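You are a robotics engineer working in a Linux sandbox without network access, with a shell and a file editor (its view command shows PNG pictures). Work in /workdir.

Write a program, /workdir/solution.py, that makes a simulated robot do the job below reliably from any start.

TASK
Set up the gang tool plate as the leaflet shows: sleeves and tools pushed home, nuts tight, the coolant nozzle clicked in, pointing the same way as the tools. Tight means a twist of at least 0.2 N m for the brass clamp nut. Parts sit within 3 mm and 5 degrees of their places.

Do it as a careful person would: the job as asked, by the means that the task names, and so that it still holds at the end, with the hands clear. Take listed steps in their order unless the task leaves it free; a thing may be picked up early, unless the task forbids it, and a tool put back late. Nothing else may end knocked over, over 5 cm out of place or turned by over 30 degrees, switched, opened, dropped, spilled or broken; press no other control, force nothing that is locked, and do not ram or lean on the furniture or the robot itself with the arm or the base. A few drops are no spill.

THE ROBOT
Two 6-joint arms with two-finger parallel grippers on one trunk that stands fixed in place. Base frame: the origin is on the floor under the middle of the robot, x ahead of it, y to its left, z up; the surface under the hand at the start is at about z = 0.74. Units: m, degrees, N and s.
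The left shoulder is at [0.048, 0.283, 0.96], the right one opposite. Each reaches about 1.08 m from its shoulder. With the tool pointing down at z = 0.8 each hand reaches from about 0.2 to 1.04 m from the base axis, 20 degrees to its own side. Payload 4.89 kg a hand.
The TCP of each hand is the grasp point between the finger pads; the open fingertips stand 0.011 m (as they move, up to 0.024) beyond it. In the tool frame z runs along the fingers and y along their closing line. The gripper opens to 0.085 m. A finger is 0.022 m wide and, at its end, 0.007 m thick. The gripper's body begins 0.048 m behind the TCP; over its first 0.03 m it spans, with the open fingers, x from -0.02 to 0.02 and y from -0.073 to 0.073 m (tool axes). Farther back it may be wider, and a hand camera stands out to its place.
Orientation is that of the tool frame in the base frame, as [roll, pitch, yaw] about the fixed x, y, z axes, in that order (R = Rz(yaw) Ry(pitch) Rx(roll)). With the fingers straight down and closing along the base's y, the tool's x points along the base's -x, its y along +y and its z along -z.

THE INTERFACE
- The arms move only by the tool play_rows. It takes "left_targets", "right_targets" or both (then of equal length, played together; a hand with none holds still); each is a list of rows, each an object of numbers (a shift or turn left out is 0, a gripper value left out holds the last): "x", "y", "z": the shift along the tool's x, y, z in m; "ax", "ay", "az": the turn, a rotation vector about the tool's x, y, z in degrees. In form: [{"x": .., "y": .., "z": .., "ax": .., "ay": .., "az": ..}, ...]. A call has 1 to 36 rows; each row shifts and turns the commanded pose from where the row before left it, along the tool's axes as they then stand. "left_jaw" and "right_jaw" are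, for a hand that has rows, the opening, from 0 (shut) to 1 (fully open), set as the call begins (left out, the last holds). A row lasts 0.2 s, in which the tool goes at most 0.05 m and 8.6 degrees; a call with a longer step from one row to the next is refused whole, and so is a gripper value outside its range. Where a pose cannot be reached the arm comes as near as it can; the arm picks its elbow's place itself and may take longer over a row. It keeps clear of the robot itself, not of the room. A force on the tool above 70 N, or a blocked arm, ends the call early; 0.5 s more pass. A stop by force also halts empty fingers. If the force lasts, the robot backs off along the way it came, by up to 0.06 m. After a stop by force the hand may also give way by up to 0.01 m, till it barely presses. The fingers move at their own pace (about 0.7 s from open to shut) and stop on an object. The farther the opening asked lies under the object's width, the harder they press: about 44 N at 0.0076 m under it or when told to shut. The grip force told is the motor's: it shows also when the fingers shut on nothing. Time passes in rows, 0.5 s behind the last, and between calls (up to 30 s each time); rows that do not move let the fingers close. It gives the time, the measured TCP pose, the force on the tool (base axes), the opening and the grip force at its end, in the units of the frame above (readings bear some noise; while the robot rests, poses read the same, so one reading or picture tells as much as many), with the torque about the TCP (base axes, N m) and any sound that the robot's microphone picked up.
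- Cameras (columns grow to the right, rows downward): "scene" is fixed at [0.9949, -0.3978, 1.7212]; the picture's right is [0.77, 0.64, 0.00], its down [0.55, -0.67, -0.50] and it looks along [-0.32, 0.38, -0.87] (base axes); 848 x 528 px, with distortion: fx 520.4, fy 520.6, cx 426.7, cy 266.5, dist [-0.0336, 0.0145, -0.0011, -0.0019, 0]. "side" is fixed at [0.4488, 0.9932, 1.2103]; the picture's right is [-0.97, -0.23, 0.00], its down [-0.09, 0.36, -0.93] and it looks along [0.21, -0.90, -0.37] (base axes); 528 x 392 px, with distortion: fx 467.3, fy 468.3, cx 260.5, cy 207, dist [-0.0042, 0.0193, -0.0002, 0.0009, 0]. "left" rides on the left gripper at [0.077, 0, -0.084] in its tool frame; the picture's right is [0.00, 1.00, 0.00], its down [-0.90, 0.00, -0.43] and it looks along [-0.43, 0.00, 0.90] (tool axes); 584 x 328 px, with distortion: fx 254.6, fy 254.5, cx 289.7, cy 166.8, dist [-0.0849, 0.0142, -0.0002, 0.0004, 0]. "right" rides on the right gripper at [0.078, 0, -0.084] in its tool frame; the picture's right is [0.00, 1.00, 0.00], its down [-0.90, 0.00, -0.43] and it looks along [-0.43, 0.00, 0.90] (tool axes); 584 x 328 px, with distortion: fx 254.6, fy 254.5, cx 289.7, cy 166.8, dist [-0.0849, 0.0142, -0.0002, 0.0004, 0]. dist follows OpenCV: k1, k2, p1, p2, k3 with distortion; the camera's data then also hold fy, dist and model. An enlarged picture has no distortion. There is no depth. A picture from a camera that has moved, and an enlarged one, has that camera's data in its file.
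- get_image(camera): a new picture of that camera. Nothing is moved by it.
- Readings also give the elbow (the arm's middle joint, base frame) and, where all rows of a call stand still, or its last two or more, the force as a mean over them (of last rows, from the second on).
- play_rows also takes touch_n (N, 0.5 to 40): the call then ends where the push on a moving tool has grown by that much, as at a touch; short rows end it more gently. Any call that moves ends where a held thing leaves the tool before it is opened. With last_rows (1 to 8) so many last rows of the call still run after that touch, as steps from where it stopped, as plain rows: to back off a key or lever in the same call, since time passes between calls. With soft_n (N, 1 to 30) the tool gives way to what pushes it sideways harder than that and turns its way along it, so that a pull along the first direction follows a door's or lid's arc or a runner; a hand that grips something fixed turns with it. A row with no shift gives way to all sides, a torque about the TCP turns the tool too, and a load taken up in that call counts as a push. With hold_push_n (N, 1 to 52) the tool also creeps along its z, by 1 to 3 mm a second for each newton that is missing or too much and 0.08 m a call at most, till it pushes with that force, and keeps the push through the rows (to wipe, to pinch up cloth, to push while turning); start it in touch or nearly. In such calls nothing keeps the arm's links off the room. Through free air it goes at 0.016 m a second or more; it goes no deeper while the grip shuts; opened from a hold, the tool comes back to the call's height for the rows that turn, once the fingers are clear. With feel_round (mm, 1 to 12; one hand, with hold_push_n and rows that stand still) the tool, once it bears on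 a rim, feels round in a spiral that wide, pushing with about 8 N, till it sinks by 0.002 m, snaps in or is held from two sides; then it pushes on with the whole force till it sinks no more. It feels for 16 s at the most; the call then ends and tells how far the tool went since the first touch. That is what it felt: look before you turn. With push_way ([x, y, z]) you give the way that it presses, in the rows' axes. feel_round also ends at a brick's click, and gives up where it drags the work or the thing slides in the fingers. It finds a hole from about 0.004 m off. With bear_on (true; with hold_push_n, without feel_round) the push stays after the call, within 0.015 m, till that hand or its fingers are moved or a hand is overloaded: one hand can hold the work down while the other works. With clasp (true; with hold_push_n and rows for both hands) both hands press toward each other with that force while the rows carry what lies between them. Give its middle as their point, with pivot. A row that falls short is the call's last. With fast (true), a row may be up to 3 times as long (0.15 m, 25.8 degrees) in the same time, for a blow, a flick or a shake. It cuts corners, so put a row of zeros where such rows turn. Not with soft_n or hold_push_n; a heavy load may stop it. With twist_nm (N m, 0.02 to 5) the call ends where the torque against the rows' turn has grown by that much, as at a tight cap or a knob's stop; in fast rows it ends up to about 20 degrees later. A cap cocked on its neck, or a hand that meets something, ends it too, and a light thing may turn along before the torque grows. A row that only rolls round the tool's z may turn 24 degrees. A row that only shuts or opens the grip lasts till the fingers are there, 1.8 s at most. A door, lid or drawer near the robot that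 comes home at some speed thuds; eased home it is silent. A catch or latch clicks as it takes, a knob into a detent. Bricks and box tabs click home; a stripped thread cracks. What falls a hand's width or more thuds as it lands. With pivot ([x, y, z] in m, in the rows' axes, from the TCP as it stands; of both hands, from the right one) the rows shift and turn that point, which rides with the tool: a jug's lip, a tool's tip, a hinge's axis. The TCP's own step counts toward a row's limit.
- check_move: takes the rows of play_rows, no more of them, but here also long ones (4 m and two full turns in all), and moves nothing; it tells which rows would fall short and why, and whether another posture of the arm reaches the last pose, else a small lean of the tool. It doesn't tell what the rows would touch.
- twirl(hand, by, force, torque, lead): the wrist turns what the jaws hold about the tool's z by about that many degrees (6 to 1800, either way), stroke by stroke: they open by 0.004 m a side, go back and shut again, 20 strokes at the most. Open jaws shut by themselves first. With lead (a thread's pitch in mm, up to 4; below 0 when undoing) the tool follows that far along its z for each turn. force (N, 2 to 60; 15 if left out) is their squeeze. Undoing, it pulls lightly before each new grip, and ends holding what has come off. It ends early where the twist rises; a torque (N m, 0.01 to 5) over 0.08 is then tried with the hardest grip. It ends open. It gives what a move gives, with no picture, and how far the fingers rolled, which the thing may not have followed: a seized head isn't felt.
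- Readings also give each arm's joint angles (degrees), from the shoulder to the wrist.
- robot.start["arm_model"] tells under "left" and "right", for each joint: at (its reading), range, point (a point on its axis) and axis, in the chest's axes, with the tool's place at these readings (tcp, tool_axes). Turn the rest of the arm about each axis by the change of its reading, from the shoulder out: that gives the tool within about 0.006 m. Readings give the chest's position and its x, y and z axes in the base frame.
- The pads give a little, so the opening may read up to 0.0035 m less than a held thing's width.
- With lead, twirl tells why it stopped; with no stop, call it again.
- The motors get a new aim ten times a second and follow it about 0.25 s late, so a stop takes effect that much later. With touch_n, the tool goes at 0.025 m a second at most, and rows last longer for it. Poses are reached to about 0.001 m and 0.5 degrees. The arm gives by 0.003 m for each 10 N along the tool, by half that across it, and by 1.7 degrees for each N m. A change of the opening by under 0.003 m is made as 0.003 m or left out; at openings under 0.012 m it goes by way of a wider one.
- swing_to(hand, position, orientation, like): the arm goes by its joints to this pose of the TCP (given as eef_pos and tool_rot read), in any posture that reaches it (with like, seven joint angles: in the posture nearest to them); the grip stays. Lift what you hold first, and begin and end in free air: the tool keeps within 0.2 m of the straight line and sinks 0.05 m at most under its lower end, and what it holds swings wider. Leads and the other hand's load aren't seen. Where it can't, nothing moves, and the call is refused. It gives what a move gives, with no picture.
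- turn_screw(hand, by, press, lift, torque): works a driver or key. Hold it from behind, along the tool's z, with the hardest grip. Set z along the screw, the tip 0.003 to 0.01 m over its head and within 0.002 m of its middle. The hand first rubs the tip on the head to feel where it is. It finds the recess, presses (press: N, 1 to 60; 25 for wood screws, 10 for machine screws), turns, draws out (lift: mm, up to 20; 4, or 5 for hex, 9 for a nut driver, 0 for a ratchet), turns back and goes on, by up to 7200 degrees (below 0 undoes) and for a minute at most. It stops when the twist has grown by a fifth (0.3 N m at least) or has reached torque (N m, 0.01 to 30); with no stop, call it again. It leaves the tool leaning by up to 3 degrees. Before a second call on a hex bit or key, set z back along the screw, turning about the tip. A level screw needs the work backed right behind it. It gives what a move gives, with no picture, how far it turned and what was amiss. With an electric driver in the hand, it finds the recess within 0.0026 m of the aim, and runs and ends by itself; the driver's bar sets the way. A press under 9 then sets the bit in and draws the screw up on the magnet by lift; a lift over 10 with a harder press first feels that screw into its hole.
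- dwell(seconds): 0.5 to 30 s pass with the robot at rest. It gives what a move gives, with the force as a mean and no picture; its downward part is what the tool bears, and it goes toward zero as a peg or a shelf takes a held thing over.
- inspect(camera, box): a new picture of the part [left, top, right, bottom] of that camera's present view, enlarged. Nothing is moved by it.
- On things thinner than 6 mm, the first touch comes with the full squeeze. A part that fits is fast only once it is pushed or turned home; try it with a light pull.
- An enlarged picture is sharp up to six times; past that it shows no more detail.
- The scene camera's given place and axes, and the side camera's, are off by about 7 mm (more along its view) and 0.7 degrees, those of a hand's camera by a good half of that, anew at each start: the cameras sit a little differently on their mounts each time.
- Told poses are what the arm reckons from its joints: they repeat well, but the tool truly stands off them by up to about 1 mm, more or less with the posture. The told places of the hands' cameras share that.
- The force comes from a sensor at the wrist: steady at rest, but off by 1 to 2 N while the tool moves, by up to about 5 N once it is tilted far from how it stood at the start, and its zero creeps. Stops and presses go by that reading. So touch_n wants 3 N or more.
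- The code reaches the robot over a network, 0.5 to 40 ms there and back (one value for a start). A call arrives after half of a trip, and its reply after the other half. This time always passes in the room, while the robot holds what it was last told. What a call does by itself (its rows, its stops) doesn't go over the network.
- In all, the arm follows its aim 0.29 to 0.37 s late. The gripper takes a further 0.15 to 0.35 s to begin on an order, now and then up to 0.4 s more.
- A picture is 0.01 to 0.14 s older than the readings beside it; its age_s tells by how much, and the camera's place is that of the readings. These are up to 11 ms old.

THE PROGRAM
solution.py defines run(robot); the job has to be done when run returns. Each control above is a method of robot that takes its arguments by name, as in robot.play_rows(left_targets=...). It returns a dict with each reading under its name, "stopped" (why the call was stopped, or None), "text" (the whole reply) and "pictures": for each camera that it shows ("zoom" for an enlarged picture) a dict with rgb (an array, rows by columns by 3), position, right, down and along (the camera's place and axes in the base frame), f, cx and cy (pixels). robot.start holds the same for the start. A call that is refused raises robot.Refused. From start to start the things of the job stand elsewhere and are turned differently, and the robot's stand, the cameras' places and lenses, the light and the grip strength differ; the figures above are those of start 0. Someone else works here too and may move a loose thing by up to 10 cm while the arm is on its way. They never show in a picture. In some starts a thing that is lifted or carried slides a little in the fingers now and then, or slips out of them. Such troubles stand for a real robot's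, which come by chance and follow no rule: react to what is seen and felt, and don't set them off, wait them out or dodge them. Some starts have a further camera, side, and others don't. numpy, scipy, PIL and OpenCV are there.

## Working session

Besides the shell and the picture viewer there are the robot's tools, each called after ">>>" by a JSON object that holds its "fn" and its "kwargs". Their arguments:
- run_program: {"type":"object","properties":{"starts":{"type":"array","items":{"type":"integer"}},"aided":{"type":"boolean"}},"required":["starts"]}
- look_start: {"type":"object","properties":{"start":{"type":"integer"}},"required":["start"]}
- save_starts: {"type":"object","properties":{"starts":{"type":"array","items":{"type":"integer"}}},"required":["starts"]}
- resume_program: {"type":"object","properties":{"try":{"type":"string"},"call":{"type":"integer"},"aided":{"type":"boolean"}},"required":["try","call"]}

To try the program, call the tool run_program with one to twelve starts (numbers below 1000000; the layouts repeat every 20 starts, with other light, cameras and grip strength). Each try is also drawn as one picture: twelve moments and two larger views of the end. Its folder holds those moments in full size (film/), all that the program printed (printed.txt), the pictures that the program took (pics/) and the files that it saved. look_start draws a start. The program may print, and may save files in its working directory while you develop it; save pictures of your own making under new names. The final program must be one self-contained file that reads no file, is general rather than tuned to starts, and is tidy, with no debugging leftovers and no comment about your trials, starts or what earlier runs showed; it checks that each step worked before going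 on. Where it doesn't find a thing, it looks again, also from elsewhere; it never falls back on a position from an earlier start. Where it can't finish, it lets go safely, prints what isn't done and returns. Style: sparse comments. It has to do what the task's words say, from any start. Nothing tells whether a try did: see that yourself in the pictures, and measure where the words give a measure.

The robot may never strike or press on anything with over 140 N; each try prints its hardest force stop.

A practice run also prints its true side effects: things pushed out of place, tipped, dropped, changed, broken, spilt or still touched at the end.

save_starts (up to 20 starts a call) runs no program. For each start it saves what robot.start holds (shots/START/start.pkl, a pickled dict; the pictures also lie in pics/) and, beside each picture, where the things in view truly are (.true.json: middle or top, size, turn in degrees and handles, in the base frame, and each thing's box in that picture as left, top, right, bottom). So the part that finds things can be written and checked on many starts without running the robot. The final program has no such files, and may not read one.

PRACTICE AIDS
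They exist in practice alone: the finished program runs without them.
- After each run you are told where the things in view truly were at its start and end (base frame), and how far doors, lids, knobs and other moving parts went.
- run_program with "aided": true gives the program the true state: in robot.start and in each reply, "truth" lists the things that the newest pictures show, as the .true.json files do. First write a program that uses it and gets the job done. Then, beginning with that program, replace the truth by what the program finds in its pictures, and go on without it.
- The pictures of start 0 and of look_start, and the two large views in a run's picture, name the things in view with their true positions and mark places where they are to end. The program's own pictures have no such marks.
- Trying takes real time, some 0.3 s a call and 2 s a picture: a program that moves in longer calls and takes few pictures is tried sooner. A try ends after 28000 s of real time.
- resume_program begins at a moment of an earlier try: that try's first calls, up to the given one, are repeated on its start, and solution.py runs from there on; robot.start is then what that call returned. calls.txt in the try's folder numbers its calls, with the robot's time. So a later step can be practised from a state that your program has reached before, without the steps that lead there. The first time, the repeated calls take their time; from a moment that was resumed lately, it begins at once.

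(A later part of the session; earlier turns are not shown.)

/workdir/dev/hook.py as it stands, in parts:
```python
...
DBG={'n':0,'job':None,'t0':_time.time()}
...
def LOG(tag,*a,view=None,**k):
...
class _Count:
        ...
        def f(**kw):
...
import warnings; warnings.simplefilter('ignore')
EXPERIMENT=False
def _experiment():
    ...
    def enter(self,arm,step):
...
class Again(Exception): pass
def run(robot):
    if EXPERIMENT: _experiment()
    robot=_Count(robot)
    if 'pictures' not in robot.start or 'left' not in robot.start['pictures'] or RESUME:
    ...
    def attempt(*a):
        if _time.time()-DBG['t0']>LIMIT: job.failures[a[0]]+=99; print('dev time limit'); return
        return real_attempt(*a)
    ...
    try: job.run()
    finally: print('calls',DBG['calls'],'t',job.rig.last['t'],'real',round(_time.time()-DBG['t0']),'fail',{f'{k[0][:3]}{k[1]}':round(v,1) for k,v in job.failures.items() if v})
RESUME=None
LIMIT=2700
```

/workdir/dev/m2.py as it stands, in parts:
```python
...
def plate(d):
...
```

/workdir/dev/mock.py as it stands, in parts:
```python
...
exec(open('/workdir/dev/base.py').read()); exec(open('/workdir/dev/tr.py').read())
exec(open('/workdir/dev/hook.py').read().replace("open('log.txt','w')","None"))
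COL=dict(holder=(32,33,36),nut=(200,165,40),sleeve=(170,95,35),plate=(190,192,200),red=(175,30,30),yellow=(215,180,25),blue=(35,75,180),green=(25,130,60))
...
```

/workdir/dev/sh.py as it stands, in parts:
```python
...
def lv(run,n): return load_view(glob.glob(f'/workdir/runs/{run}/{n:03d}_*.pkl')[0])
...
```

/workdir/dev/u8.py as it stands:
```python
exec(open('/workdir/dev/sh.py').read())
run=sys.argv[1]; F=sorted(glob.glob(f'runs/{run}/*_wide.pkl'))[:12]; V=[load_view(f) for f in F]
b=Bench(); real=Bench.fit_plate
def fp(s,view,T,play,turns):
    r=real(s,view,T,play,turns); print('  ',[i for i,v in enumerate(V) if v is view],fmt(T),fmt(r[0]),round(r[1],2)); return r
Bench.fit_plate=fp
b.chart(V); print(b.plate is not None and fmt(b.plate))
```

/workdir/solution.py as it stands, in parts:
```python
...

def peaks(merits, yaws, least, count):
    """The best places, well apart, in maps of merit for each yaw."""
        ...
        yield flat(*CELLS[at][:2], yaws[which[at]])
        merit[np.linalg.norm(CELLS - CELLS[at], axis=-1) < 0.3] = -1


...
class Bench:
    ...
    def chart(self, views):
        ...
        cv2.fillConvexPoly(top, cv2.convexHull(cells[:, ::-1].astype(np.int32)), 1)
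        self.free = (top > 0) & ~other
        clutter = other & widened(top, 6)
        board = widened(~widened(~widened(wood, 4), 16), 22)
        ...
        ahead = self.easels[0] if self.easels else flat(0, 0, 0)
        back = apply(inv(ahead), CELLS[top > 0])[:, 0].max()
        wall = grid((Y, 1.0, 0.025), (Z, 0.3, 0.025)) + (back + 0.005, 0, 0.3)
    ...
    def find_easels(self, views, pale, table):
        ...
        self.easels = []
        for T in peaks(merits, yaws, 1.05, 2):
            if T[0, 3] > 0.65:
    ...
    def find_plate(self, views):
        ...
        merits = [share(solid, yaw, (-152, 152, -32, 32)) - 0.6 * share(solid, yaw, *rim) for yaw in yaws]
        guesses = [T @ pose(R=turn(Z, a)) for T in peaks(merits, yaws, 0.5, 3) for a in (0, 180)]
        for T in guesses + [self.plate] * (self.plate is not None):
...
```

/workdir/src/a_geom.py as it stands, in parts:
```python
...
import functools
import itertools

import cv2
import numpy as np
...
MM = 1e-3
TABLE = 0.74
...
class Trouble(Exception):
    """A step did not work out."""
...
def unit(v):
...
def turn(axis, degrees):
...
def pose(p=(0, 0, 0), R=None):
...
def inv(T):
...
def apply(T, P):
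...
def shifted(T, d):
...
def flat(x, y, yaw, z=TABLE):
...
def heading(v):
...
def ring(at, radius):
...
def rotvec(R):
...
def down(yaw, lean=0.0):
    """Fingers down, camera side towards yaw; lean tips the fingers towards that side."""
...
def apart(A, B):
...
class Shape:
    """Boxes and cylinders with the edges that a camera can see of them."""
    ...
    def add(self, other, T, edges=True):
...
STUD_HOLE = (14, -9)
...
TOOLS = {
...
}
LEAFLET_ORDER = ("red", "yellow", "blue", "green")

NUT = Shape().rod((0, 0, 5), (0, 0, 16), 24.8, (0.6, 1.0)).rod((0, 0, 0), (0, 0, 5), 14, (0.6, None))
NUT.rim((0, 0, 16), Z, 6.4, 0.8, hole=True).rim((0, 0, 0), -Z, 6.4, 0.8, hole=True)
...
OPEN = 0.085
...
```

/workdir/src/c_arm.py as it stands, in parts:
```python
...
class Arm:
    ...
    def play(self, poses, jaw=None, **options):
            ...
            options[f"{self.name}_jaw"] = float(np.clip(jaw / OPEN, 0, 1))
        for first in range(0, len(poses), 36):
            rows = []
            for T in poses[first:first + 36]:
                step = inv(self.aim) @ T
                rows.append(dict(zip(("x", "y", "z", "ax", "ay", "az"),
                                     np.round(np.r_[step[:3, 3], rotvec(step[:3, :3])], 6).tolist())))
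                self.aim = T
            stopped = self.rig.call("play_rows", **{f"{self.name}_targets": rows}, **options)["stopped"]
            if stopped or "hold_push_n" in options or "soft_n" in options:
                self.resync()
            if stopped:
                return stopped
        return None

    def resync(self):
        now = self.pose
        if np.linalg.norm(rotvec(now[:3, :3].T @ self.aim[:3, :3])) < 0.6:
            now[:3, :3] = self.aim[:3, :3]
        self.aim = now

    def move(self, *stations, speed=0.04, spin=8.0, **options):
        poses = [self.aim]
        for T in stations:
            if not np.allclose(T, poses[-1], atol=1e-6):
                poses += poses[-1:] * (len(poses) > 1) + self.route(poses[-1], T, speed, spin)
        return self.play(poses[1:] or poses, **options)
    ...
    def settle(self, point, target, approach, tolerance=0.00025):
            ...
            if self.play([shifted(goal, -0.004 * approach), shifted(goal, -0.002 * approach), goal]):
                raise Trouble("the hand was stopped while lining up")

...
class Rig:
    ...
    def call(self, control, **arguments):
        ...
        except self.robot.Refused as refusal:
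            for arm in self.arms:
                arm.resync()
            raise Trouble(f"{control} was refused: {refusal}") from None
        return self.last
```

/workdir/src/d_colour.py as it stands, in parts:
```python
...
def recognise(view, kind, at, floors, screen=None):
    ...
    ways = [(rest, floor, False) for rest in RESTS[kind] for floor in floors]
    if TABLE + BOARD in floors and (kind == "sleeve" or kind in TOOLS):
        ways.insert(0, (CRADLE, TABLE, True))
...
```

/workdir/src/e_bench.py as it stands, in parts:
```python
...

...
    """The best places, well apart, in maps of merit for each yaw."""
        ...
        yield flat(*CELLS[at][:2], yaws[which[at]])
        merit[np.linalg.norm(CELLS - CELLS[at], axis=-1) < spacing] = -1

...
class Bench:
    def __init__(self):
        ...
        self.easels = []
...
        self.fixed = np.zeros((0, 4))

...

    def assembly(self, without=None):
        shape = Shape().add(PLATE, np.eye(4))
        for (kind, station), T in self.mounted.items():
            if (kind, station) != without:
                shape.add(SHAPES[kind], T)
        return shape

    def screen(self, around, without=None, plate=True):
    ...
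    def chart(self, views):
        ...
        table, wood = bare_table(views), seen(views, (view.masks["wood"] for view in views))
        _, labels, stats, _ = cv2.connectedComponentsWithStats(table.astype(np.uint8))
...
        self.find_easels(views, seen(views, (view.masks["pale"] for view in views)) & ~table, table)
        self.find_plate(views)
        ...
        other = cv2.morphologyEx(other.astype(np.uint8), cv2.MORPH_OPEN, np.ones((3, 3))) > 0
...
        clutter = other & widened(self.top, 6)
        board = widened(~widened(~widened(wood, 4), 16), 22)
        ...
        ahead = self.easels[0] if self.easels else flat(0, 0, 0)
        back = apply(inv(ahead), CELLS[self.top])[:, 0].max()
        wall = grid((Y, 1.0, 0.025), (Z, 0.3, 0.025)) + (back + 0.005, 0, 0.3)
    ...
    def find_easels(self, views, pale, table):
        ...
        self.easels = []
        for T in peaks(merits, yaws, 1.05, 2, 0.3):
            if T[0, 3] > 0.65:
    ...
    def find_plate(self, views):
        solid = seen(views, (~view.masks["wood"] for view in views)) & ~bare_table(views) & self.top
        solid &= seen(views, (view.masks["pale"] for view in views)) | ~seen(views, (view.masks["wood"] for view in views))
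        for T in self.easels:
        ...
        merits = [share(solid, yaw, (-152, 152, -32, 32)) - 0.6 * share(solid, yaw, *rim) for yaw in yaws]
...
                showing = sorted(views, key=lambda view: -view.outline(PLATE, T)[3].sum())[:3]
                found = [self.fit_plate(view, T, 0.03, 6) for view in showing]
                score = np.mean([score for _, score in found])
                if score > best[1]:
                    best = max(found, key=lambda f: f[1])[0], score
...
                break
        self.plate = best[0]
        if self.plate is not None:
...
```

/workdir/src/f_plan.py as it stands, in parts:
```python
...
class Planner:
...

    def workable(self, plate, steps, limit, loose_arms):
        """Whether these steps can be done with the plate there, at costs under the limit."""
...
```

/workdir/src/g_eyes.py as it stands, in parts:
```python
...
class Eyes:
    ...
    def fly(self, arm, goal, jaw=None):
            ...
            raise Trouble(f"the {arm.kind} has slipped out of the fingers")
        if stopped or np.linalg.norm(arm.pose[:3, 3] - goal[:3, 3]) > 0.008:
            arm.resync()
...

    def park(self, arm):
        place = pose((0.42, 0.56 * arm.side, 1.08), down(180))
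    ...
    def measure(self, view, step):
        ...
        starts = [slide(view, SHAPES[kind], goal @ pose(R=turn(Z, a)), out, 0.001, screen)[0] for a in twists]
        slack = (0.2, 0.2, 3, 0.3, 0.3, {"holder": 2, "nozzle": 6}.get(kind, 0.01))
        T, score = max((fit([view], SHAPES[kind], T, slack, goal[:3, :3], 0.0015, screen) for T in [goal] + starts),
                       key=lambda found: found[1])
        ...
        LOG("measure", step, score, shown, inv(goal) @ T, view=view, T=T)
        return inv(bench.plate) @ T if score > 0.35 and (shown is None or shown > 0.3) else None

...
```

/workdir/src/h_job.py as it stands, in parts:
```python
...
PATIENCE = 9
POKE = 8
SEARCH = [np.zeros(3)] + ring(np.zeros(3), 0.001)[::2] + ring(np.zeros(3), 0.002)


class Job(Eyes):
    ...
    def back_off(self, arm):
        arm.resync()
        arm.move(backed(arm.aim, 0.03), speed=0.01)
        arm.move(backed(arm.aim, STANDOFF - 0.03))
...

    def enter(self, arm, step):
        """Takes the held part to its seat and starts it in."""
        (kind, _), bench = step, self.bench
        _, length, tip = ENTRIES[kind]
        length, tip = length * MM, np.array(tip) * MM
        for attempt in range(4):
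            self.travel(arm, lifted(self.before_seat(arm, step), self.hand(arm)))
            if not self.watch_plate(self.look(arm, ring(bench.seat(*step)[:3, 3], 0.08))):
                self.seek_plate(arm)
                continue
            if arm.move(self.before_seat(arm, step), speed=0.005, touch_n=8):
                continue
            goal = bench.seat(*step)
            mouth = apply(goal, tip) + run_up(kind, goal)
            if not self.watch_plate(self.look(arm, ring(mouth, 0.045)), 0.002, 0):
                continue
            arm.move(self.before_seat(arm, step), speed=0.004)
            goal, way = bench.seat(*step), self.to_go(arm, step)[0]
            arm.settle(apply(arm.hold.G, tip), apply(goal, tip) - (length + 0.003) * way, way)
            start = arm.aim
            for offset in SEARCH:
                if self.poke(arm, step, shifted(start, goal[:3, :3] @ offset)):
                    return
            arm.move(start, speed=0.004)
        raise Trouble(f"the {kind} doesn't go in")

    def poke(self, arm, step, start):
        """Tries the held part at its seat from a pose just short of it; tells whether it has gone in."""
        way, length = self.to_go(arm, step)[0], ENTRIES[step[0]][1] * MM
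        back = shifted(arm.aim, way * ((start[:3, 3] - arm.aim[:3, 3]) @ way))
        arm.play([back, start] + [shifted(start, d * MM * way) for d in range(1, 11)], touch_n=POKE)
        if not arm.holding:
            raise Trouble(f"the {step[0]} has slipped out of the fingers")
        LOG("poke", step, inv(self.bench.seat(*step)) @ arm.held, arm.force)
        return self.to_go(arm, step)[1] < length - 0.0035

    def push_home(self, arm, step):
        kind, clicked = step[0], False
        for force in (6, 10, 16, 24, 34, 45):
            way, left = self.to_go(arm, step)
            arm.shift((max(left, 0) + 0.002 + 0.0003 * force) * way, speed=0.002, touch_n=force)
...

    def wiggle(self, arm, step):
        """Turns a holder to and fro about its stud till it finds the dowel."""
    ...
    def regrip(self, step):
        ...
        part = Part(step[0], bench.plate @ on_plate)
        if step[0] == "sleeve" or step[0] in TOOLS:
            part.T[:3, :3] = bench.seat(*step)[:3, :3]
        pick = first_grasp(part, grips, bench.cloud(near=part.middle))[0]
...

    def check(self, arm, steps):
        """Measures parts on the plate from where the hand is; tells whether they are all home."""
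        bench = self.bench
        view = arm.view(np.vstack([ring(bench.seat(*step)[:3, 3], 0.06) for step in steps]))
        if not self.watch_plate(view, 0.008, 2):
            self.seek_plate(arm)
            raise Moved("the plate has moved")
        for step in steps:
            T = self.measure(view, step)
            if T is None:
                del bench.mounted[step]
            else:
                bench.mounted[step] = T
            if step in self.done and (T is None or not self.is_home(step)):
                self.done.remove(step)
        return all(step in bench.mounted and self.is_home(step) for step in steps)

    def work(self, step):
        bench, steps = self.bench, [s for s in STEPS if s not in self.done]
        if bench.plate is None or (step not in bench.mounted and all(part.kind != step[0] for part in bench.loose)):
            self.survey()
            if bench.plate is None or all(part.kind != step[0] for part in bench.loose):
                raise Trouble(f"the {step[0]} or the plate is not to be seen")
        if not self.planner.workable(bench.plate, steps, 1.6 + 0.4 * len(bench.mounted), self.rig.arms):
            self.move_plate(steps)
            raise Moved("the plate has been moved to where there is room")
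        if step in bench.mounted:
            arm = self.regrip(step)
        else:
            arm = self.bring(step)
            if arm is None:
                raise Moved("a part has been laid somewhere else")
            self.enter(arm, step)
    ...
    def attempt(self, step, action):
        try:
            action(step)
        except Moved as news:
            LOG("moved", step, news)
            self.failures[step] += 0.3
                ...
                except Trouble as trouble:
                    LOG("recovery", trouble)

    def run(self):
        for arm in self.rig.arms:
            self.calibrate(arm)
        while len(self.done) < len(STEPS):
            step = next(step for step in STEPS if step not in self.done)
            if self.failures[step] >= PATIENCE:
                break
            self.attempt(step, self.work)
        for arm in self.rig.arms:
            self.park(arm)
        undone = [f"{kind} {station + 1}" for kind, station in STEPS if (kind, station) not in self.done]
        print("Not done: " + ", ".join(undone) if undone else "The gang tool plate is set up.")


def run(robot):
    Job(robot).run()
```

```bash
cd /workdir && grep -rhoE "stopped in row[^/]{0,260}" runs/0{08,09,10,11,12}*/printed.txt runs/01[56]*/log.txt | sed -E 's/[0-9]+/N/g' | sort | uniq -c | sort -rn | head -8 | cut -c1-330; python - <<'EOF'
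p='src/e_bench.py'; s=open(p).read()
s=s.replace('''def peaks(merits, yaws, least, count):''','''def peaks(merits, yaws, least, count, spacing):''').replace("axis=-1) < 0.3] = -1","axis=-1) < spacing] = -1")
s=s.replace("peaks(merits, yaws, 1.05, 2)","peaks(merits, yaws, 1.05, 2, 0.3)")
s=s.replace('''        self.free = np.zeros(CELLS.shape[:2], bool)
''','''        self.top = self.free = np.zeros(CELLS.shape[:2], bool)
''')
old=s[s.index("        _, labels, stats, _ = cv2.connectedComponentsWithStats(table"):s.index("        self.free = (top > 0)")]
s=s.replace(old,'')
s=s.replace('''        self.find_easels(views, seen(''','''        _, labels, stats, _ = cv2.connectedComponentsWithStats(table.astype(np.uint8))
        cells = np.argwhere(labels == 1 + stats[1:, 4].argmax())[:, ::-1].astype(np.int32)
        self.top = cv2.fillConvexPoly(np.zeros(table.shape, np.uint8), cv2.convexHull(cells), 1) > 0
        self.find_easels(views, seen(''')
s=s.replace("self.free = (top > 0) & ~other","self.free = self.top & ~other").replace("widened(top, 6)","widened(self.top, 6)").replace("CELLS[top > 0]","CELLS[self.top]")
s=s.replace("& ~bare_table(views)\n        solid &=","& ~bare_table(views) & self.top\n        solid &=")
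old=s[s.index("        guesses = [T @"):s.index("        self.plate = best[0]")]
new='''        for guess in [self.plate] * (self.plate is not None) + list(peaks(merits, yaws, 0.5, 5, 0.12)):
            for T in (guess, guess @ pose(R=turn(Z, 180))):
                showing = sorted(views, key=lambda view: -view.outline(PLATE, T)[3].sum())[:3]
                found = [self.fit_plate(view, T, 0.03, 6) for view in showing]
                score = np.mean([score for _, score in found])
                if score > best[1]:
                    best = max(found, key=lambda f: f[1])[0], score
            if best[1] > 0.72:
                break
'''
s=s.replace(old,new)
open(p,'w').write(s)
EOF
for s in 12 3 7 17; do python dev/u8.py 016_start$s | awk '{printf "%s ", $NF} END{print ""; print}'; done
```

```text
     16 stopped in row N (right hand): the force on the tool changed by as much as was asked; the commanded pose now lies on the row's line, as far along as the tool got
      6 stopped in row N (right hand): the force on the tool changed 
      5 stopped in row N (right hand): it sank and bears again, or is held from two sides; the commanded pose is now the measured one
      5 stopped in row N (left hand): it sank and bears again, or is held from two sides; the commanded pose is now the measured one
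      4 stopped in row N (left hand): the force on the tool changed by as much as was asked; the commanded pose now lies on the row's line, as far along as the tool got ["stopped in row N (left hand): the force on the tool changed by as much as was asked; the commanded pose now l
      1 stopped in row N (right hand): the held thing left the tool; the commanded pose is now the measured one
      1 stopped in row N (right hand): the force on the tool changed ['heard: snap']
      1 stopped in row N (right hand): the force on the tool change 
0.75 0.77 0.75 0.41 0.62 0.59 18.1] 
[739.8  24.  740. ][ 0.   0.  18.1]
0.51 0.55 0.58 0.81 0.92 0.93 -96.] 
[831.1 150.4 740. ][  0.   0. -96.]
0.48 0.46 0.68 0.78 0.75 0.96 -95.5] 
[757.9  29.7 740. ][  0.    0.  -95.5]
0.55 0.6 0.56 0.82 0.87 0.75 -91.] 
[709.4 -37.6 740. ][  0.   0. -91.]
```

```bash
cd /workdir && python - <<'EOF'
p='src/a_geom.py'; s=open(p).read()
s=s.replace("import itertools\n","import itertools\nimport re\n"); open(p,'w').write(s)

p='src/c_arm.py'; s=open(p).read()
old=s[s.index("        for first in range(0, len(poses), 36):"):s.index("    def move(self")]
new='''        for first in range(0, len(poses), 36):
            path = [self.aim] + poses[first:first + 36]
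            steps = [inv(A) @ B for A, B in zip(path, path[1:])]
            rows = [dict(zip(("x", "y", "z", "ax", "ay", "az"), np.r_[T[:3, 3], rotvec(T[:3, :3])].round(7).tolist()))
                    for T in steps]
            stopped = self.rig.call("play_rows", **{f"{self.name}_targets": rows}, **options)["stopped"]
            self.aim = path[-1]
            if stopped:
                self.aim, row = self.pose, re.search(r"row (\\d+).*on the row's line", stopped)
                if row and int(row[1]) < len(path):
                    A, B = path[int(row[1]) - 1:int(row[1]) + 1]
                    way = unit(B[:3, 3] - A[:3, 3])
                    if np.linalg.norm(difference(A, B)[3:]) < 0.005:
                        self.aim = shifted(B, way * ((self.aim[:3, 3] - B[:3, 3]) @ way))
                return stopped
        return None

    def astray(self, T):
        error = difference(self.pose, T)
        return np.linalg.norm(error[:3]) > 0.004 or np.linalg.norm(error[3:]) > 0.02

    def resync(self):
        self.aim = self.pose

'''
s=s.replace(old,new)
s=s.replace('''            for arm in self.arms:
                arm.resync()
            raise Trouble''','''            raise Trouble''')
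open(p,'w').write(s)

p='src/e_bench.py'; s=open(p).read()
s=s.replace('''    def assembly(self, without=None):
        shape = Shape().add(PLATE, np.eye(4))
        for (kind, station), T in self.mounted.items():
            if (kind, station) != without:
                shape.add(SHAPES[kind], T)
        return shape
''','''    def assembly(self, *without):
        shape = Shape().add(PLATE, np.eye(4))
        for step, T in self.mounted.items():
            if step not in without:
                shape.add(SHAPES[step[0]], T)
        return shape
''')
s+='''
    def fit_holder(self, view, station, *without):
        """Follows how a holder, with what it carries, has turned on its stud."""
        key, stud = ("holder", station), pose(np.array((*STUD_HOLE, 22)) * MM)
        riders = [step for step in self.mounted if step[1] == station and step[0] not in ("nut", "nozzle")]
        shape, before = Shape(), self.mounted[key]
        for step in riders:
            if step not in without:
                shape.add(SHAPES[step[0]], inv(before @ stud) @ self.mounted[step])
        screen = Shape().add(self.assembly(*(set(riders) - set(without))), self.plate, edges=False)
        start = self.plate @ pose((seat(*key) @ stud)[:3, 3], before[:3, :3])
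        T, score = max((fit([view], shape, start @ pose(R=turn(Z, a)), (0.3, 0.3, 0.3, 0.05, 0.05, 1.2), None, 0.0015,
                            screen, start) for a in (0, -1.5, 1.5)), key=lambda found: found[1])
        if score > 0.45:
            T = inv(self.plate) @ T
            now = flat(*T[:2, 3], heading(T[:3, 0]), (before @ stud)[2, 3]) @ inv(stud)
            for step in riders:
                self.mounted[step] = now @ inv(before) @ self.mounted[step]
        return score
'''
open(p,'w').write(s)
EOF
cat > dev/u9.py <<'EOF'
exec(open('/workdir/dev/sh.py').read())
for run in sys.argv[1:]:
    L=open(f'runs/{run}/log.txt').read().split('\n'); out=[]
    for i,l in enumerate(L):
        m=re.search(r" (poke|EXP|entered) \('(sleeve|red|yellow)', (\d)\)",l)
        if m and ' plate ' in L[i-1]:
            v=lv(run,int(L[i-1][:3])); sc=v.extra['scene']; b=Bench(); b.plate=sc['plate']; b.mounted=dict(sc['mounted']); T=v.extra['T']
            if v.extra['args'][0]>0.5: b.plate=T
            for k,H in sc['held']: v.carries(SHAPES[k],H)
            step=(m[2],int(m[3])); A=b.seat(*step); s=b.fit_holder(v,step[1]); d=inv(A)@b.seat(*step)
            j=i
            while j+1<len(L) and ' measure' not in L[j+1] and 'trouble' not in L[j+1] and ' held' not in L[j+1]: j+=1
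            n=sum(' poke' in x or ' felt' in x for x in L[i:j+1]); ok=[x for x in L[i:j+1] if ' push' in x]
            ys=re.findall(r'-?\d+\.?\d*',ok[0].split(')')[1])[2] if ok else '?'
            out.append(f"{m[2][:3]}{m[3]}{'E' if m[1]=='EXP' else ''} s{s:.2f} dy{d[1,3]*1e3:.1f} yaw{-rotvec(d[:3,:3])[0]:.1f} n{n} y{ys}")
    print(run,' | '.join(out))
EOF
python dev/u9.py 015_start17 015_start3 015_start7 016_start17 016_start3 016_start7
```

```text
015_start17 sle0 s0.57 dy-0.1 yaw0.3 n0 y-0.1 | sle1 s0.31 dy0.0 yaw-0.0 n1 y0.4 | sle2 s0.40 dy0.0 yaw-0.0 n0 y0. | sle3 s0.45 dy0.0 yaw-0.0 n0 y-0. | red0 s0.92 dy0.0 yaw-0.1 n0 y0.4 | yel1 s0.94 dy-0.0 yaw-0.0 n1 y0.1
015_start3 sle0 s0.67 dy-0.1 yaw0.2 n0 y-0.1 | sle1 s0.28 dy0.0 yaw-0.0 n0 y0.5 | sle2 s0.63 dy-0.1 yaw-0.0 n0 y0.3 | sle3 s0.48 dy-0.3 yaw1.8 n0 y0.1 | red0 s0.87 dy0.1 yaw-0.2 n0 y?
015_start7 sle0 s0.55 dy-0.2 yaw0.4 n0 y? | sle1 s0.63 dy0.3 yaw-0.8 n0 y? | sle2 s0.74 dy0.1 yaw-0.4 n0 y0.2 | sle3 s0.80 dy-0.1 yaw0.5 n0 y0.1 | red0 s0.89 dy-0.0 yaw-0.0 n0 y-0.3 | yel1 s0.83 dy0.0 yaw0.3 n0 y0.2
016_start17 sle0E s0.97 dy-0.0 yaw0.1 n0 y? | sle0 s0.57 dy-0.1 yaw0.5 n1 y-0.1 | sle1 s0.56 dy-0.2 yaw1.5 n1 y-0.4 | sle2 s0.73 dy-0.1 yaw0.9 n1 y-0. | sle3 s0.50 dy-0.3 yaw0.9 n1 y-0.1 | red0E s0.89 dy0.1 yaw-0.3 n0 y? | red0 s0.91 dy0.1 yaw-0.4 n1 y0.1 | yel1 s0.85 dy0.0 yaw0.1 n5 y1.2
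016_start3 sle0E s0.82 dy-0.0 yaw-0.0 n0 y? | sle0 s0.82 dy-0.0 yaw-0.2 n1 y-0.1 | sle1 s0.80 dy-0.0 yaw-0.0 n19 y? | sle1 s0.85 dy0.3 yaw-1.8 n1 y0.7 | sle2 s0.67 dy-0.1 yaw0.2 n1 y-0.1 | sle3 s0.66 dy0.0 yaw-0.2 n19 y? | sle3 s0.54 dy-0.2 yaw1.3 n19 y? | sle3 s0.56 dy-0.3 yaw1.6 n1 y-0.2 | red0E s0.87 dy0.0 yaw-0.1 n0 y? | red0 s0.78 dy0.1 yaw-0.9 n1 y-0.4
016_start7 sle0E s0.83 dy-0.1 yaw0.5 n0 y? | sle0 s0.31 dy0.0 yaw-0.0 n1 y-0. | sle1 s0.71 dy-0.1 yaw0.7 n1 y-0.1 | sle2 s0.51 dy0.4 yaw-0.8 n3 y2.1 | sle3 s0.74 dy0.2 yaw-0.8 n1 y-0.1 | red0E s0.90 dy-0.0 yaw0.1 n0 y? | red0 s0.88 dy0.0 yaw-0.3 n1 y0.2 | yel1 s0.86 dy-0.0 yaw0.1 n1 y0.2
```

```bash
cd /workdir && python - <<'EOF'
p='src/h_job.py'; s=open(p).read()
s=s.replace('''POKE = 8
SEARCH = [np.zeros(3)] + ring(np.zeros(3), 0.001)[::2] + ring(np.zeros(3), 0.002)
''','''POKES = {"holder": 8, "nut": 5, "nozzle": 5}        # N; other parts would tip between the fingertips
GENTLE_POKE = 3.5
OFFSETS = grid((X, 0.003, 0.0002), (Y, 0.003, 0.0002))


def likeliest(misses):
    """The offset at which a hole is best sought next."""
    chance = np.exp(-0.5 * (np.linalg.norm(OFFSETS, axis=1) / 0.0009) ** 2)
    for miss in misses:
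        chance *= 1 - 0.92 * np.exp(-(np.linalg.norm(OFFSETS - miss, axis=1) / 0.00075) ** 4)
    return OFFSETS[chance.argmax()]
''')
s=s.replace('''        arm.resync()
        arm.move(backed(arm.aim, 0.03), speed=0.01)''','''        arm.move(backed(arm.aim, 0.03), speed=0.01)''')
old=s[s.index("    def enter(self, arm, step):"):s.index("    def wiggle(self")]
new='''    def enter(self, arm, step):
        """Takes the held part to its seat and starts it in."""
        (kind, station), bench, misses = step, self.bench, []
        tip, close = np.array(ENTRIES[kind][2]) * MM, False
        for _ in range(7):
            if not close:
                self.travel(arm, lifted(self.before_seat(arm, step), self.hand(arm)))
                view = self.look(arm, ring(bench.seat(*step)[:3, 3], 0.08))
                if not self.watch_plate(view):
                    self.seek_plate(arm)
                    continue
                if kind in BORED:
                    bench.fit_holder(view, station)
                if arm.move(self.before_seat(arm, step), speed=0.005, touch_n=8):
                    continue
            goal = bench.seat(*step)
            close = self.watch_plate(self.look(arm, ring(apply(goal, tip) + run_up(kind, goal), 0.045)), 0.002, 0)
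            if close:
                arm.move(self.before_seat(arm, step), speed=0.004)
                if any(self.poke(arm, step, misses) for _ in range(5 if kind == "holder" else 3)):
                    return
        raise Trouble(f"the {kind} doesn't go in")

    def poke(self, arm, step, misses):
        """Tries the held part at the likeliest place for its hole; tells whether it has gone in."""
        kind, goal = step[0], self.bench.seat(*step)
        way, length, tip = self.to_go(arm, step)[0], ENTRIES[kind][1] * MM, np.array(ENTRIES[kind][2]) * MM
        force = POKES.get(kind, GENTLE_POKE)
        arm.settle(apply(arm.hold.G, tip), apply(goal, tip + likeliest(misses)) - (length + 0.0025) * way, way, 0.0003)
        for push in (force, force + 3):
            stopped = arm.shift((self.to_go(arm, step)[1] - length + 0.005) * way, speed=0.00014 * force, touch_n=push)
            depth = length - self.to_go(arm, step)[1]
            offset = (apply(inv(goal) @ arm.held, tip) - tip) * (1, 1, 0)
            LOG("poke", step, offset * 1e3, depth * 1e3, bool(stopped), arm.force)
            if not arm.holding:
                raise Trouble(f"the {kind} has slipped out of the fingers")
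            if depth > 0.0035:
                return True
            if depth < 0.0012:
                break
        misses.append(offset)
        arm.shift(-(depth + 0.004) * way, speed=0.002)
        return False

    def push_home(self, arm, step):
        """Pushes ever harder till the part goes no further; tells whether it has clicked."""
        kind = step[0]
        for force in (6, 8, 10, 13, 16, 20) if kind in BORED else (10, 16, 24, 34, 45):
            way, before = self.to_go(arm, step)
            arm.shift((max(before, 0) + 0.002 + 0.0003 * force) * way, speed=0.002 if before > 0.004 else 0.001,
                      touch_n=force)
            clicked = any(word in self.rig.last["text"] for word in ("snap", "click"))
            left = self.to_go(arm, step)[1]
            LOG("push", step, force, inv(self.bench.seat(*step)) @ arm.held, arm.force, clicked)
            if clicked or not arm.holding or (kind == "holder" and left < 0.002):
                return clicked
            if kind in BORED:
                if left < 0.003 and before - left < 0.0008:
                    break
                if left < ENTRIES[kind][1] * MM - 0.008:
                    arm.grip(arm.hold.width + 0.004)
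                    arm.grip(0)
            elif kind == "holder" and left < 0.013:
                self.wiggle(arm, step)
        return False

'''
s=s.replace(old,new)
old=s[s.index("    def check(self, arm, steps):"):s.index("    def work(self")]
new='''    def check(self, arm, steps):
        """Measures parts on the plate from where the hand is; tells whether they are all home."""
        bench = self.bench
        view = arm.view(np.vstack([ring(bench.seat(*step)[:3, 3], 0.06) for step in steps]))
        if not self.watch_plate(view, 0.008, 2):
            self.seek_plate(arm)
            raise Moved("the plate has moved")
        for step in steps:
            if step[0] != "nozzle" and step[0] != "holder" and ("holder", step[1]) not in bench.mounted:
                continue
            if step[0] in BORED:
                bench.fit_holder(view, step[1], step)
            T = self.measure(view, step)
            if T is None:
                bench.mounted.pop(step, None)
            else:
                bench.mounted[step] = T
            if step in self.done and (T is None or not self.is_home(step)):
                self.done.remove(step)
        return all(step in bench.mounted and self.is_home(step) for step in steps)

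    def review(self, steps):
        """Looks over these parts' places on the plate, station by station."""
        for station in range(4):
            for here in ([step for step in steps if step[1] == station and step[0] != "nozzle"],
                         [step for step in steps if step[0] == "nozzle" and station == 3]):
                if here:
                    arm, T = self.planner.viewpoint(here[0])
                    self.travel(arm, T, OPEN)
                    self.check(arm, here)

'''
s=s.replace(old,new)
old=s[s.index("        bench, steps = self.bench, [s for s in STEPS if s not in self.done]"):s.index("        if not self.planner.workable(")]
new='''        bench, steps = self.bench, [s for s in STEPS if s not in self.done]
        if bench.plate is not None and not self.located(step):
            self.review([step])
        if bench.plate is None or not self.located(step):
            self.survey()
            if bench.plate is None or not self.located(step):
                raise Trouble(f"the {step[0]} or the plate is not to be seen")
'''
s=s.replace(old,new)
s=s.replace('''    def work(self, step):''','''    def located(self, step):
        return step in self.bench.mounted or any(part.kind == step[0] for part in self.bench.loose)

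    def work(self, step):''')
s=s.replace('''        if step[0] == "sleeve" or step[0] in TOOLS:
            part.T[:3, :3]''','''        if step[0] in BORED:
            part.T[:3, :3]''')
old=s[s.index("    def run(self):"):s.index("def run(robot):")]
new='''    def run(self):
        for arm in self.rig.arms:
            self.attempt(arm, self.calibrate)
        for stage in (tuple(STEPS[:12]), tuple(STEPS)):
            reviewed = False
            while self.failures[stage] < 3 and not (reviewed and set(stage) <= set(self.done)):
                step = next((step for step in stage if step not in self.done), None)
                if step is None:
                    reviewed = self.attempt(stage, self.review)
                    self.failures[stage] += 0.5
                elif self.failures[step] < PATIENCE:
                    self.attempt(step, self.work)
                    reviewed = False
                else:
                    break
        for arm in self.rig.arms:
            self.attempt(arm, self.park)
        undone = [f"{kind} {station + 1}" for kind, station in STEPS if (kind, station) not in self.done]
        print("Not done: " + ", ".join(undone) if undone else "The gang tool plate is set up.")


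'''
s=s.replace(old,new)
s=s.replace('''            action(step)
        except Moved''','''            action(step)
            return True
        except Moved''')
s=s.replace('''                    LOG("recovery", trouble)
''','''                    LOG("recovery", trouble)
        return False
''')
open(p,'w').write(s)

p='src/a_geom.py'; s=open(p).read()
s=s.replace('''LEAFLET_ORDER = ("red", "yellow", "blue", "green")
''','''LEAFLET_ORDER = ("red", "yellow", "blue", "green")
BORED = ("sleeve", *TOOLS)          # these slide into a level bore
''')
open(p,'w').write(s)
for p in ('src/d_colour.py','src/f_plan.py'):
    s=open(p).read()
    s=s.replace('(kind == "sleeve" or kind in TOOLS)','kind in BORED').replace('kind == "sleeve" or kind in TOOLS','kind in BORED')
    open(p,'w').write(s)

p='src/f_plan.py'; s=open(p).read()
s=s.replace('''    def workable(self,''','''    def viewpoint(self, step):
        """An arm, and a pose from which its camera shows how deep the parts at this step's station sit."""
        at, hand = self.bench.seat(*step)[:3, 3] * (1, 1, 0) + (TABLE + 0.035) * Z, empty_hand(OPEN)
        cloud, front, options = self.bench.cloud(near=at), heading(-self.bench.plate[:3, 1]), []
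        for arm, yaw, lean in itertools.product(self.arms, range(-60, 61, 20), (0, -15, 15)):
            T = pose(at, down(front + yaw, lean)) @ pose((-0.02, 0, -0.115))
            if hand.room(arm, T, cloud, CLEAR) > 0.004:
                options.append((strain(arm, T) + (abs(yaw) + abs(lean)) / 60 + apart(arm.aim, T), arm, T))
        if not options:
            raise Trouble("there is no room to look at the plate")
        return cheapest(options)[1:]

    def workable(self,''')
open(p,'w').write(s)

p='src/g_eyes.py'; s=open(p).read()
old=s[s.index("        if stopped or np.linalg.norm(arm.pose"):s.index("    def park(self")]
new='''        if not stopped and arm.astray(goal):
            arm.resync()
            stopped = arm.move(goal, speed=0.01, touch_n=10)
        if stopped or arm.astray(goal):
            arm.resync()
            raise Trouble(f"the {arm.name} hand didn't get there: {stopped}")

'''
s=s.replace(old,new)
s=s.replace('''        slack = (0.2, 0.2, 3, 0.3, 0.3, {"holder": 2, "nozzle": 6}.get(kind, 0.01))
''','''        slack = (0.3, 0.6, 3, 1.0, 0.6, 0.01) if kind in BORED else (0.2, 0.2, 3, 0.3, 0.3, TWISTS.get(kind, 0.01))
''').replace("TWISTS.get(kind, 0.01)",'{"holder": 2, "nozzle": 6}.get(kind, 0.01)')
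s=s.replace("        return inv(bench.plate) @ T if score > 0.35 and (shown is None or shown > 0.3) else None",
'''        there = score > 0.45 if shown is None else score > 0.2 and shown > 0.35 and score + shown > 0.9
        return inv(bench.plate) @ T if there else None''')
open(p,'w').write(s)
p='dev/hook.py'; s=open(p).read()
s=s[:s.index("EXPERIMENT=False")]+s[s.index("def run(robot):"):].replace("    if EXPERIMENT: _experiment()\n","")
s=s.replace("if _time.time()-DBG['t0']>LIMIT: job.failures[a[0]]+=99; print('dev time limit'); return","if (_time.time()-DBG['t0']>LIMIT or sum(job.failures.values())>MAXFAIL) and not isinstance(a[0],Arm): job.failures[a[0]]+=99; print('dev limit'); return")
s=s.replace("{f'{k[0][:3]}{k[1]}':round(v,1) for k,v in job.failures.items() if v}","{(f'{k[0][:3]}{k[1]}' if isinstance(k,tuple) and len(k)==2 else 'stage' if isinstance(k,tuple) else 'arm'):round(v,1) for k,v in job.failures.items() if v}")
s=s.replace("LIMIT=2700","LIMIT=5000\nMAXFAIL=7")
open(p,'w').write(s)
EOF
./mk.sh; sed -n 1,146p dev/mock.py | cut -c1-210
```

```text
2147 solution.py
"""usage: mock.py layout [seed] [p_drop] [p_move]"""
exec(open('/workdir/dev/base.py').read()); exec(open('/workdir/dev/tr.py').read())
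exec(open('/workdir/dev/hook.py').read().replace("open('log.txt','w')","None"))
COL=dict(holder=(32,33,36),nut=(200,165,40),sleeve=(170,95,35),plate=(190,192,200),red=(175,30,30),yellow=(215,180,25),blue=(35,75,180),green=(25,130,60))
def paint(kind):
    S=SHAPES[kind].solids; steel=(165,165,170)
    if kind in TOOLS: cols=[COL[kind]]+[steel]*(len(S)-1)
    elif kind=='nozzle': cols=[COL['nut'],COL['nut'],COL['blue'],(210,105,30)]+[COL['blue']]*3
    else: cols=[COL[kind]]+[COL[kind] if kind!='plate' else (130,130,135)]*(len(S)-1)
    out=list(zip(S,cols)); H=Shape()
    if kind=='holder': H.rod((14,-9,-.05),(14,-9,40.05),7).rod((-7,-20.05,22),(-7,20.05,22),16.2).rod((14,11,-.05),(14,11,5),7)
    if kind=='nut': H.rod((0,0,-.05),(0,0,16.05),6.4)
    if kind=='sleeve': H.rod((0,0,-12.05),(0,0,0),10)
    if kind=='plate': H.rod((135,12,10),(135,12,16.05),8.4)
    return out+[(s,(8,8,8)) for s in H.solids]
PAINT={k:paint(k) for k in SHAPES}
def render(C,f,cx,cy,items):
    W,H=584,328; u,v=np.meshgrid(np.arange(W),np.arange(H)); D=np.stack([(u-cx)/f,(v-cy)/f,np.ones_like(u,float)],-1)@C[:3,:3].T
    eye=C[:3,3]; depth=np.full((H,W),9.); im=np.full((H,W,3),70.); L=unit([.35,-.2,.9]); cube=np.array(list(itertools.product((-1,1),repeat=3)))
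    for (F,h,rnd),col in items:
        Q=(apply(F,cube*h)-eye)@C[:3,:3]
        if Q[:,2].max()<0.01: continue
        if Q[:,2].min()<0.01: a,b=np.zeros(2,int),np.array([W,H])
        else: q=Q[:,:2]/Q[:,2:]*f+(cx,cy); a=np.clip(q.min(0)-1,0,(W,H)).astype(int); b=np.clip(q.max(0)+2,0,(W,H)).astype(int)
        if (b<=a).any(): continue
        sl=np.s_[a[1]:b[1],a[0]:b[0]]; d=D[sl]@F[:3,:3]+1e-12; o=(eye-F[:3,3])@F[:3,:3]
        t1,t2=(-h-o)/d,(h-o)/d; lo=np.minimum(t1,t2); near=lo.max(-1); far=np.maximum(t1,t2).min(-1)
        n=-np.sign(d)*(lo==near[...,None])
        if rnd:
            A=(d[...,:2]**2).sum(-1); B=d[...,:2]@o[:2]; r=np.sqrt(np.maximum(B*B-A*(o[:2]@o[:2]-h[0]**2),0)); t=(-B-r)/A
            side=t>near; near=np.maximum(near,t); far=np.minimum(far,(-B+r)/A); n=np.where(side[...,None],(o+d*near[...,None])*(1,1,0)/h[0],n)
        hit=(near<far)&(near>0)&(near<depth[sl]); depth[sl][hit]=near[hit]
        im[sl][hit]=np.outer(0.68+0.36*(n[hit]@F[:3,:3].T@L),col)
    return np.clip(cv2.GaussianBlur(im,(0,0),0.7)+np.random.randn(H,W,3)*1.5,0,255).astype(np.uint8)
class Mock:
    class Refused(Exception): pass
    def __init__(s,st,seed,pd,pm):
        s.rng=np.random.default_rng(seed); s.pd,s.pm=pd,pm; s.t=0; s.parts=[]; s.warn=collections.Counter()
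        TP=truth_parts(all_truth(st)); s.plate=[T for k,T in TP if k=='plate'][0]; s.on={}
        for k,T in TP:
            if k not in('plate','nozzle'): s.parts.append(Part(k,T,TABLE,k=='sleeve' or k in TOOLS))
        sl=[p.T for p in s.parts if p.kind=='sleeve']; s.rack=flat(*np.mean([T[:2,3] for T in sl],0),heading(sl[0][:3,2]))
        ex=max(0.86,max(apply(T,SHAPES[k].hull())[:,0].max() for k,T in TP if k=='plate')+0.03,*[p.T[0,3]+.04 for p in s.parts if abs(p.T[1,3]-s.plate[1,3])<0.24])
        s.easel=flat(ex,s.plate[1,3],0); R=Shape().box((-66,0,5),(222,230,10))
        for i,sg in itertools.product(range(4),(1,-1)):
            for x,y in((-6,13.5),(26,10),(-117,11.5),(-86,7)): R.box((x,(i-1.5)*56+sg*y,19.5),(6,3,19))
        s.rackshape=R; W=Shape().box((0,0,-20),(800,1700,40)); s.fixed=[(x,(108,128,114)) for x in Shape().add(W,flat(ex+.19-.4 if ex<0.98 else ex+.19-.4,-0.1,0)).add(W,flat(0.74,-0.1,0)).solids]
        s.fixed+=[(x,(185,140,80)) for x in Shape().add(R,s.rack).add(Shape().box((205,0,300),(20,2000,800)),s.easel).solids]
        s.fixed+=[(x,(195,193,188)) for x in Shape().add(EASEL,s.easel).solids]
        for k,n in(('holder',4),('nut',4),('nozzle',1)):
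            while sum(p.kind==k for p in s.parts)<n: s.parts.append(s.somewhere(k,np.array([0.7,0.3,0]),0.22,RESTS[k][0]))
        s.T={'left':pose((0.65,0.23,1.065),down(180)),'right':pose((0.635,-0.3,1.067),down(180))}; s.w={'left':OPEN,'right':OPEN}; s.held={'left':None,'right':None}
        s.start=s.reply(); s.start['pictures']={h:s.picture(h) for h in s.T}
    def obstacles(s,skip=None):
        S=Shape().add(s.rackshape,s.rack,False).add(EASEL,s.easel,False)
        if skip!='plate': S.add(PLATE,s.plate,False)
        for p in s.parts: S.add(p.shape,p.T,False)
        for (k,_),T in s.on.items():
            if skip!='plate': S.add(SHAPES[k],s.plate@T,False)
        return S
    def somewhere(s,k,at,r,rest):
        for i in range(999):
            p=resting(k,rest,at+s.rng.uniform(-1,1,3)*r*(1+i/50),s.rng.uniform(0,360))
            if s.obstacles().distance(apply(p.T,CLOUDS[k])).min()>0.008 and 0.42<p.T[0,3]<s.easel[0,3]-.03: return p
    def reply(s,stopped=None,text=''):
        r=dict(t=s.t,stopped=stopped,text='chest axes'+' '*70+text+(stopped or ''),pictures={})
        for h,T in s.T.items(): r.update({h+'_eef_pos':T[:3,3].round(4).tolist(),h+'_tool_rot':Rotation.from_matrix(T[:3,:3]).as_euler('xyz',degrees=True).round(1).tolist(),h+'_grip_width':s.w[h],h+'_force':[0,
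        return r
    def picture(s,h,box=None):
        C=s.T[h]@pose((0.077,0,-0.084),np.stack([Y,unit([-.9,0,-.43]),unit([-.43,0,.9])],1)); f,cx,cy=254.6,289.7,166.8
        if box is not None:
            k=584/(box[2]-box[0]); f,cx,cy=f*k,(cx-box[0])*k,(cy-box[1])*k
        things=[(p.kind,p.T) for p in s.parts]+[('plate',s.plate)]+[(k,s.plate@T) for (k,_),T in s.on.items()]+[(x[0],s.T[a]@x[1]) for a,x in s.held.items() if x and x[0]!='plate']
        items=s.fixed+[((T@F,hh,r),c) for k,T in things for (F,hh,r),c in PAINT[k]]+[(x,(45,45,48)) for x in Shape().add(finger_shape(s.w[h]),s.T[h]).solids]
        return dict(rgb=render(C,f,cx,cy,items),f=f,cx=cx,cy=cy,position=C[:3,3],right=C[:3,0],down=C[:3,1],along=C[:3,2])
    def get_image(s,camera): return dict(s.reply(),pictures={camera:s.picture(camera)})
    def inspect(s,camera,box): return dict(s.reply(),pictures={'zoom':s.picture(camera,box)})
    def dwell(s,seconds): return s.reply()
    def station(s,k,T):
        for st in STEPS:
            if st[0]==k and st not in s.on:
                g=s.plate@seat(*st); e=inv(g)@T; sg,L,tip=ENTRIES[k]; q=apply(e,np.array(tip)*MM)-np.array(tip)*MM
                if np.hypot(q[0],q[1])<0.005 and -0.006<-sg*q[2]<L*MM and e[2,2]>0.99: return st,-sg*q[2],np.hypot(q[0],q[1])
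    def jaw(s,h,w):
        T=s.T[h]
        if s.held[h] and w>s.w[h]:
            k,G=s.held[h]; s.held[h]=None
            if k=='plate': s.plate=flat(*s.plate[:2,3],heading(s.plate[:3,0]))
            elif s.station(k,T@G):
                st,left,_=s.station(k,T@G); s.on[st]=seat(*st)@pose((0,0,-ENTRIES[k][0]*max(left,0)*(k!='holder')))
            else:
                P=T@G; rest=max(RESTS[k],key=lambda r:r[2,:3]@P[2,:3] if k in('holder','nozzle') else -abs(r[2,2]-P[2,2])); ax=2 if abs(rest[2,2])<.7 else 0
                if apply(P,CLOUDS[k])[:,2].min()>TABLE+.006: s.warn['released high '+k]+=1
                s.parts.append(Part(k,flat(*P[:2,3],heading(P[:3,ax])-heading(rest[:3,ax]))@pose((0,0,rest[2,3]),rest[:3,:3])))
        if not s.held[h] and w<s.w[h]:
            for x,k,P in [(p,p.kind,p.T) for p in s.parts]+[(st,st[0],s.plate@P) for st,P in reversed(s.on.items())]+[(None,'plate',s.plate)]:
                Q=apply(inv(T)@P,SHAPES[k].points(0.002)); Q=Q[(abs(Q[:,0])<.0105)&(Q[:,2]<fingertip(GRIPS.get(k,(0,70))[1]*MM))&(Q[:,2]>-.015)&(abs(Q[:,1])<s.w[h]/2+.002)]
                if len(Q) and np.ptp(Q[:,1])>w:
                    G=shifted(inv(T)@P,-Y*(Q[:,1].min()+Q[:,1].max())/2); s.held[h]=(k,G); s.w[h]=np.ptp(Q[:,1])-0.0005
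                    if isinstance(x,Part): s.parts.remove(x)
                    elif x: del s.on[x]
                    return
        if not s.held[h]: s.w[h]=w
    def play_rows(s,touch_n=None,feel_round=None,hold_push_n=None,push_way=None,**kw):
        h='left' if 'left_targets' in kw else 'right'; rows=kw[h+'_targets']; text=''
        if not 1<=len(rows)<=36: raise s.Refused('rows')
        for r in rows:
            if np.linalg.norm([r[k] for k in'xyz'])>.05 or np.linalg.norm([r[k] for k in('ax','ay','az')])>8.6: raise s.Refused('long row')
        if h+'_jaw' in kw: s.jaw(h,kw[h+'_jaw']*OPEN)
        if s.rng.random()<s.pm and len(rows)>6 and s.parts:
            if s.rng.random()<.15 and not s.held[h]:
                for _ in range(30):
                    P=shifted(s.plate,s.rng.uniform(-.07,.07,3)*(1,1,0))
                    if s.obstacles('plate').distance(apply(P,CLOUDS['plate'])).min()>.005: s.plate=P; print('MOVED plate',file=LOGF); break
            else:
                p=min(s.parts,key=lambda p:apart(p.T,s.T[h]))
                if not p.cradled: s.parts.remove(p); s.parts.append(s.somewhere(p.kind,p.middle,.07,RESTS[p.kind][0])); print('MOVED',p.kind,file=LOGF)
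        for r in rows:
            s.t+=.2; old=s.T[h]; T=old@pose([r[k] for k in'xyz'],Rotation.from_rotvec([r[k] for k in('ax','ay','az')],degrees=True).as_matrix())
            if posture(1 if h=='left' else -1,T) is None: s.warn['unreachable']+=1
            x=s.held[h]; low=apply(T,empty_hand(round(s.w[h],3)).ends)[:,2].min()
            if x and x[0]=='plate': s.plate=T@x[1]
            elif x:
                k,G=x; hit=s.station(k,T@G)
                if hit and hit[2]>.0016 and not feel_round: s.warn['rim '+k]+=1; return s.reply('force')
                if hit and hit[1]<(0.0058 if k=='nut' else 0) and (s.station(k,old@G) or (0,1))[1]>hit[1]:
                    s.T[h]=shifted(T,unit(old[:3,3]-T[:3,3])*((0.0058 if k=='nut' else 0)-hit[1])); return s.reply('force','heard: snap' if k=='nozzle' else '')
                if T[2,3]<old[2,3] and apply(T@G,CLOUDS[k])[:,2].min()<TABLE-.0005: return s.reply('force')
                if not hit and low>TABLE+.05 and s.rng.random()<s.pd:
                    s.held[h]=None; s.w[h]=0; s.parts.append(s.somewhere(k,(T@G)[:3,3],.03,RESTS[k][s.rng.integers(len(RESTS[k]))*(s.rng.random()<.6)])); print('DROPPED',k,fmt(s.parts[-1].T),file=LOGF); return 
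            elif T[2,3]<old[2,3] and low<0.7688 and any(p.cradled and apart(p.T,T)<.025 for p in s.parts): return s.reply('force')
            if low<1.0:
                gap=s.obstacles('plate' if x and x[0]=='plate' else None).distance(apply(T,HP(round(s.w[h],3)))).min()
                if gap<-0.0012 or low<TABLE: s.warn['hit c%d'%DBG['calls']]+=1
            s.T[h]=T
        if feel_round and s.held[h]: s.T[h]=shifted(s.T[h],s.T[h][:3,:3]@push_way*0.001)
        return s.reply(None,text)
    def twirl(s,hand,by,**kw):
        s.jaw(hand,0); s.t+=50; x=s.held[hand]
        if not x: s.w[hand]=.03; return s.reply()
        hit=s.station('nut',s.T[hand]@x[1]); d=min(hit[1],by/360*MM); s.T[hand]=shifted(s.T[hand],-Z*d); s.jaw(hand,.037)
        return s.reply('the twist at the wrist rose to the torque asked for' if d<by/360*MM-1e-9 else None)
HP=functools.lru_cache(None)(lambda w:hand_shape(w).points(0.012))
if __name__=='__main__':
    a=sys.argv[1:]+['0','0','0']; d=f'/workdir/v/mock{a[0]}'; os.system(f'rm -rf {d}; mkdir -p {d}'); os.chdir(d); LOGF=open('log.txt','w')
    m=Mock(int(a[0]),int(a[1]),float(a[2]),float(a[3])); run(m); print('layout',a[0],'on',len(m.on),dict(m.warn))
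```

```bash
cd /workdir && export OMP_NUM_THREADS=1; (timeout 560 python dev/mock.py 17 0 0 0 > /tmp/a 2>&1 &  timeout 560 python dev/mock.py 12 1 0.005 0.02 > /tmp/b 2>&1; wait); tail -n 6 /tmp/a /tmp/b | cut -c1-300; for m in 17 12; do grep -E "trouble|moved|DROP|MOVED|recovery" v/mock$m/log.txt | cut -c1-140 | head -20; done
```

```text
==> /tmp/a <==
The gang tool plate is set up.
calls 696 t 1083.0000000000189 real 149 fail {'red0': 1, 'stage': 0.5, 'noz0': 2.3}
layout 17 on 17 {'rim red': 13, 'released high red': 1, 'rim yellow': 4}

==> /tmp/b <==
dev limit
Not done: sleeve 4, red 1, yellow 2, blue 3, green 4, nut 1, nut 2, nut 3, nut 4, nozzle 1
calls 370 t 269.39999999999327 real 106 fail {'hol0': 0.3, 'sle1': 1, 'sle3': 105}
layout 12 on 7 {'rim sleeve': 3}
    c313 t216 trouble ('red', 0) the red isn't home
    c605 t1002 moved ('nozzle', 0) a part has been laid somewhere else
    c631 t1031 trouble ('nozzle', 0) the nozzle isn't home
    c645 t1043 trouble ('nozzle', 0) the nozzle isn't home
    c100 t41 moved ('holder', 0) the plate has been moved to where there is room
DROPPED sleeve [ 622.7 -110.   751.9][-180.    83.1 -151.2]
    c234 t170 trouble ('sleeve', 1) the sleeve has slipped out of the fingers
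DROPPED sleeve [750.7 -29.7 752. ][  0.    0.  -13.4]
    c313 t231 trouble ('sleeve', 3) the sleeve has slipped out of the fingers
    c317 t234 trouble ('sleeve', 3) there is no way to get at a sleeve
    c343 t251 trouble ('sleeve', 3) there is no way to get at a sleeve
    c343 t251 trouble ('sleeve', 3) there is no way to get at a sleeve
    c343 t251 trouble ('sleeve', 3) there is no way to get at a sleeve
    c369 t267 trouble ('sleeve', 3) there is no way to get at a sleeve
```

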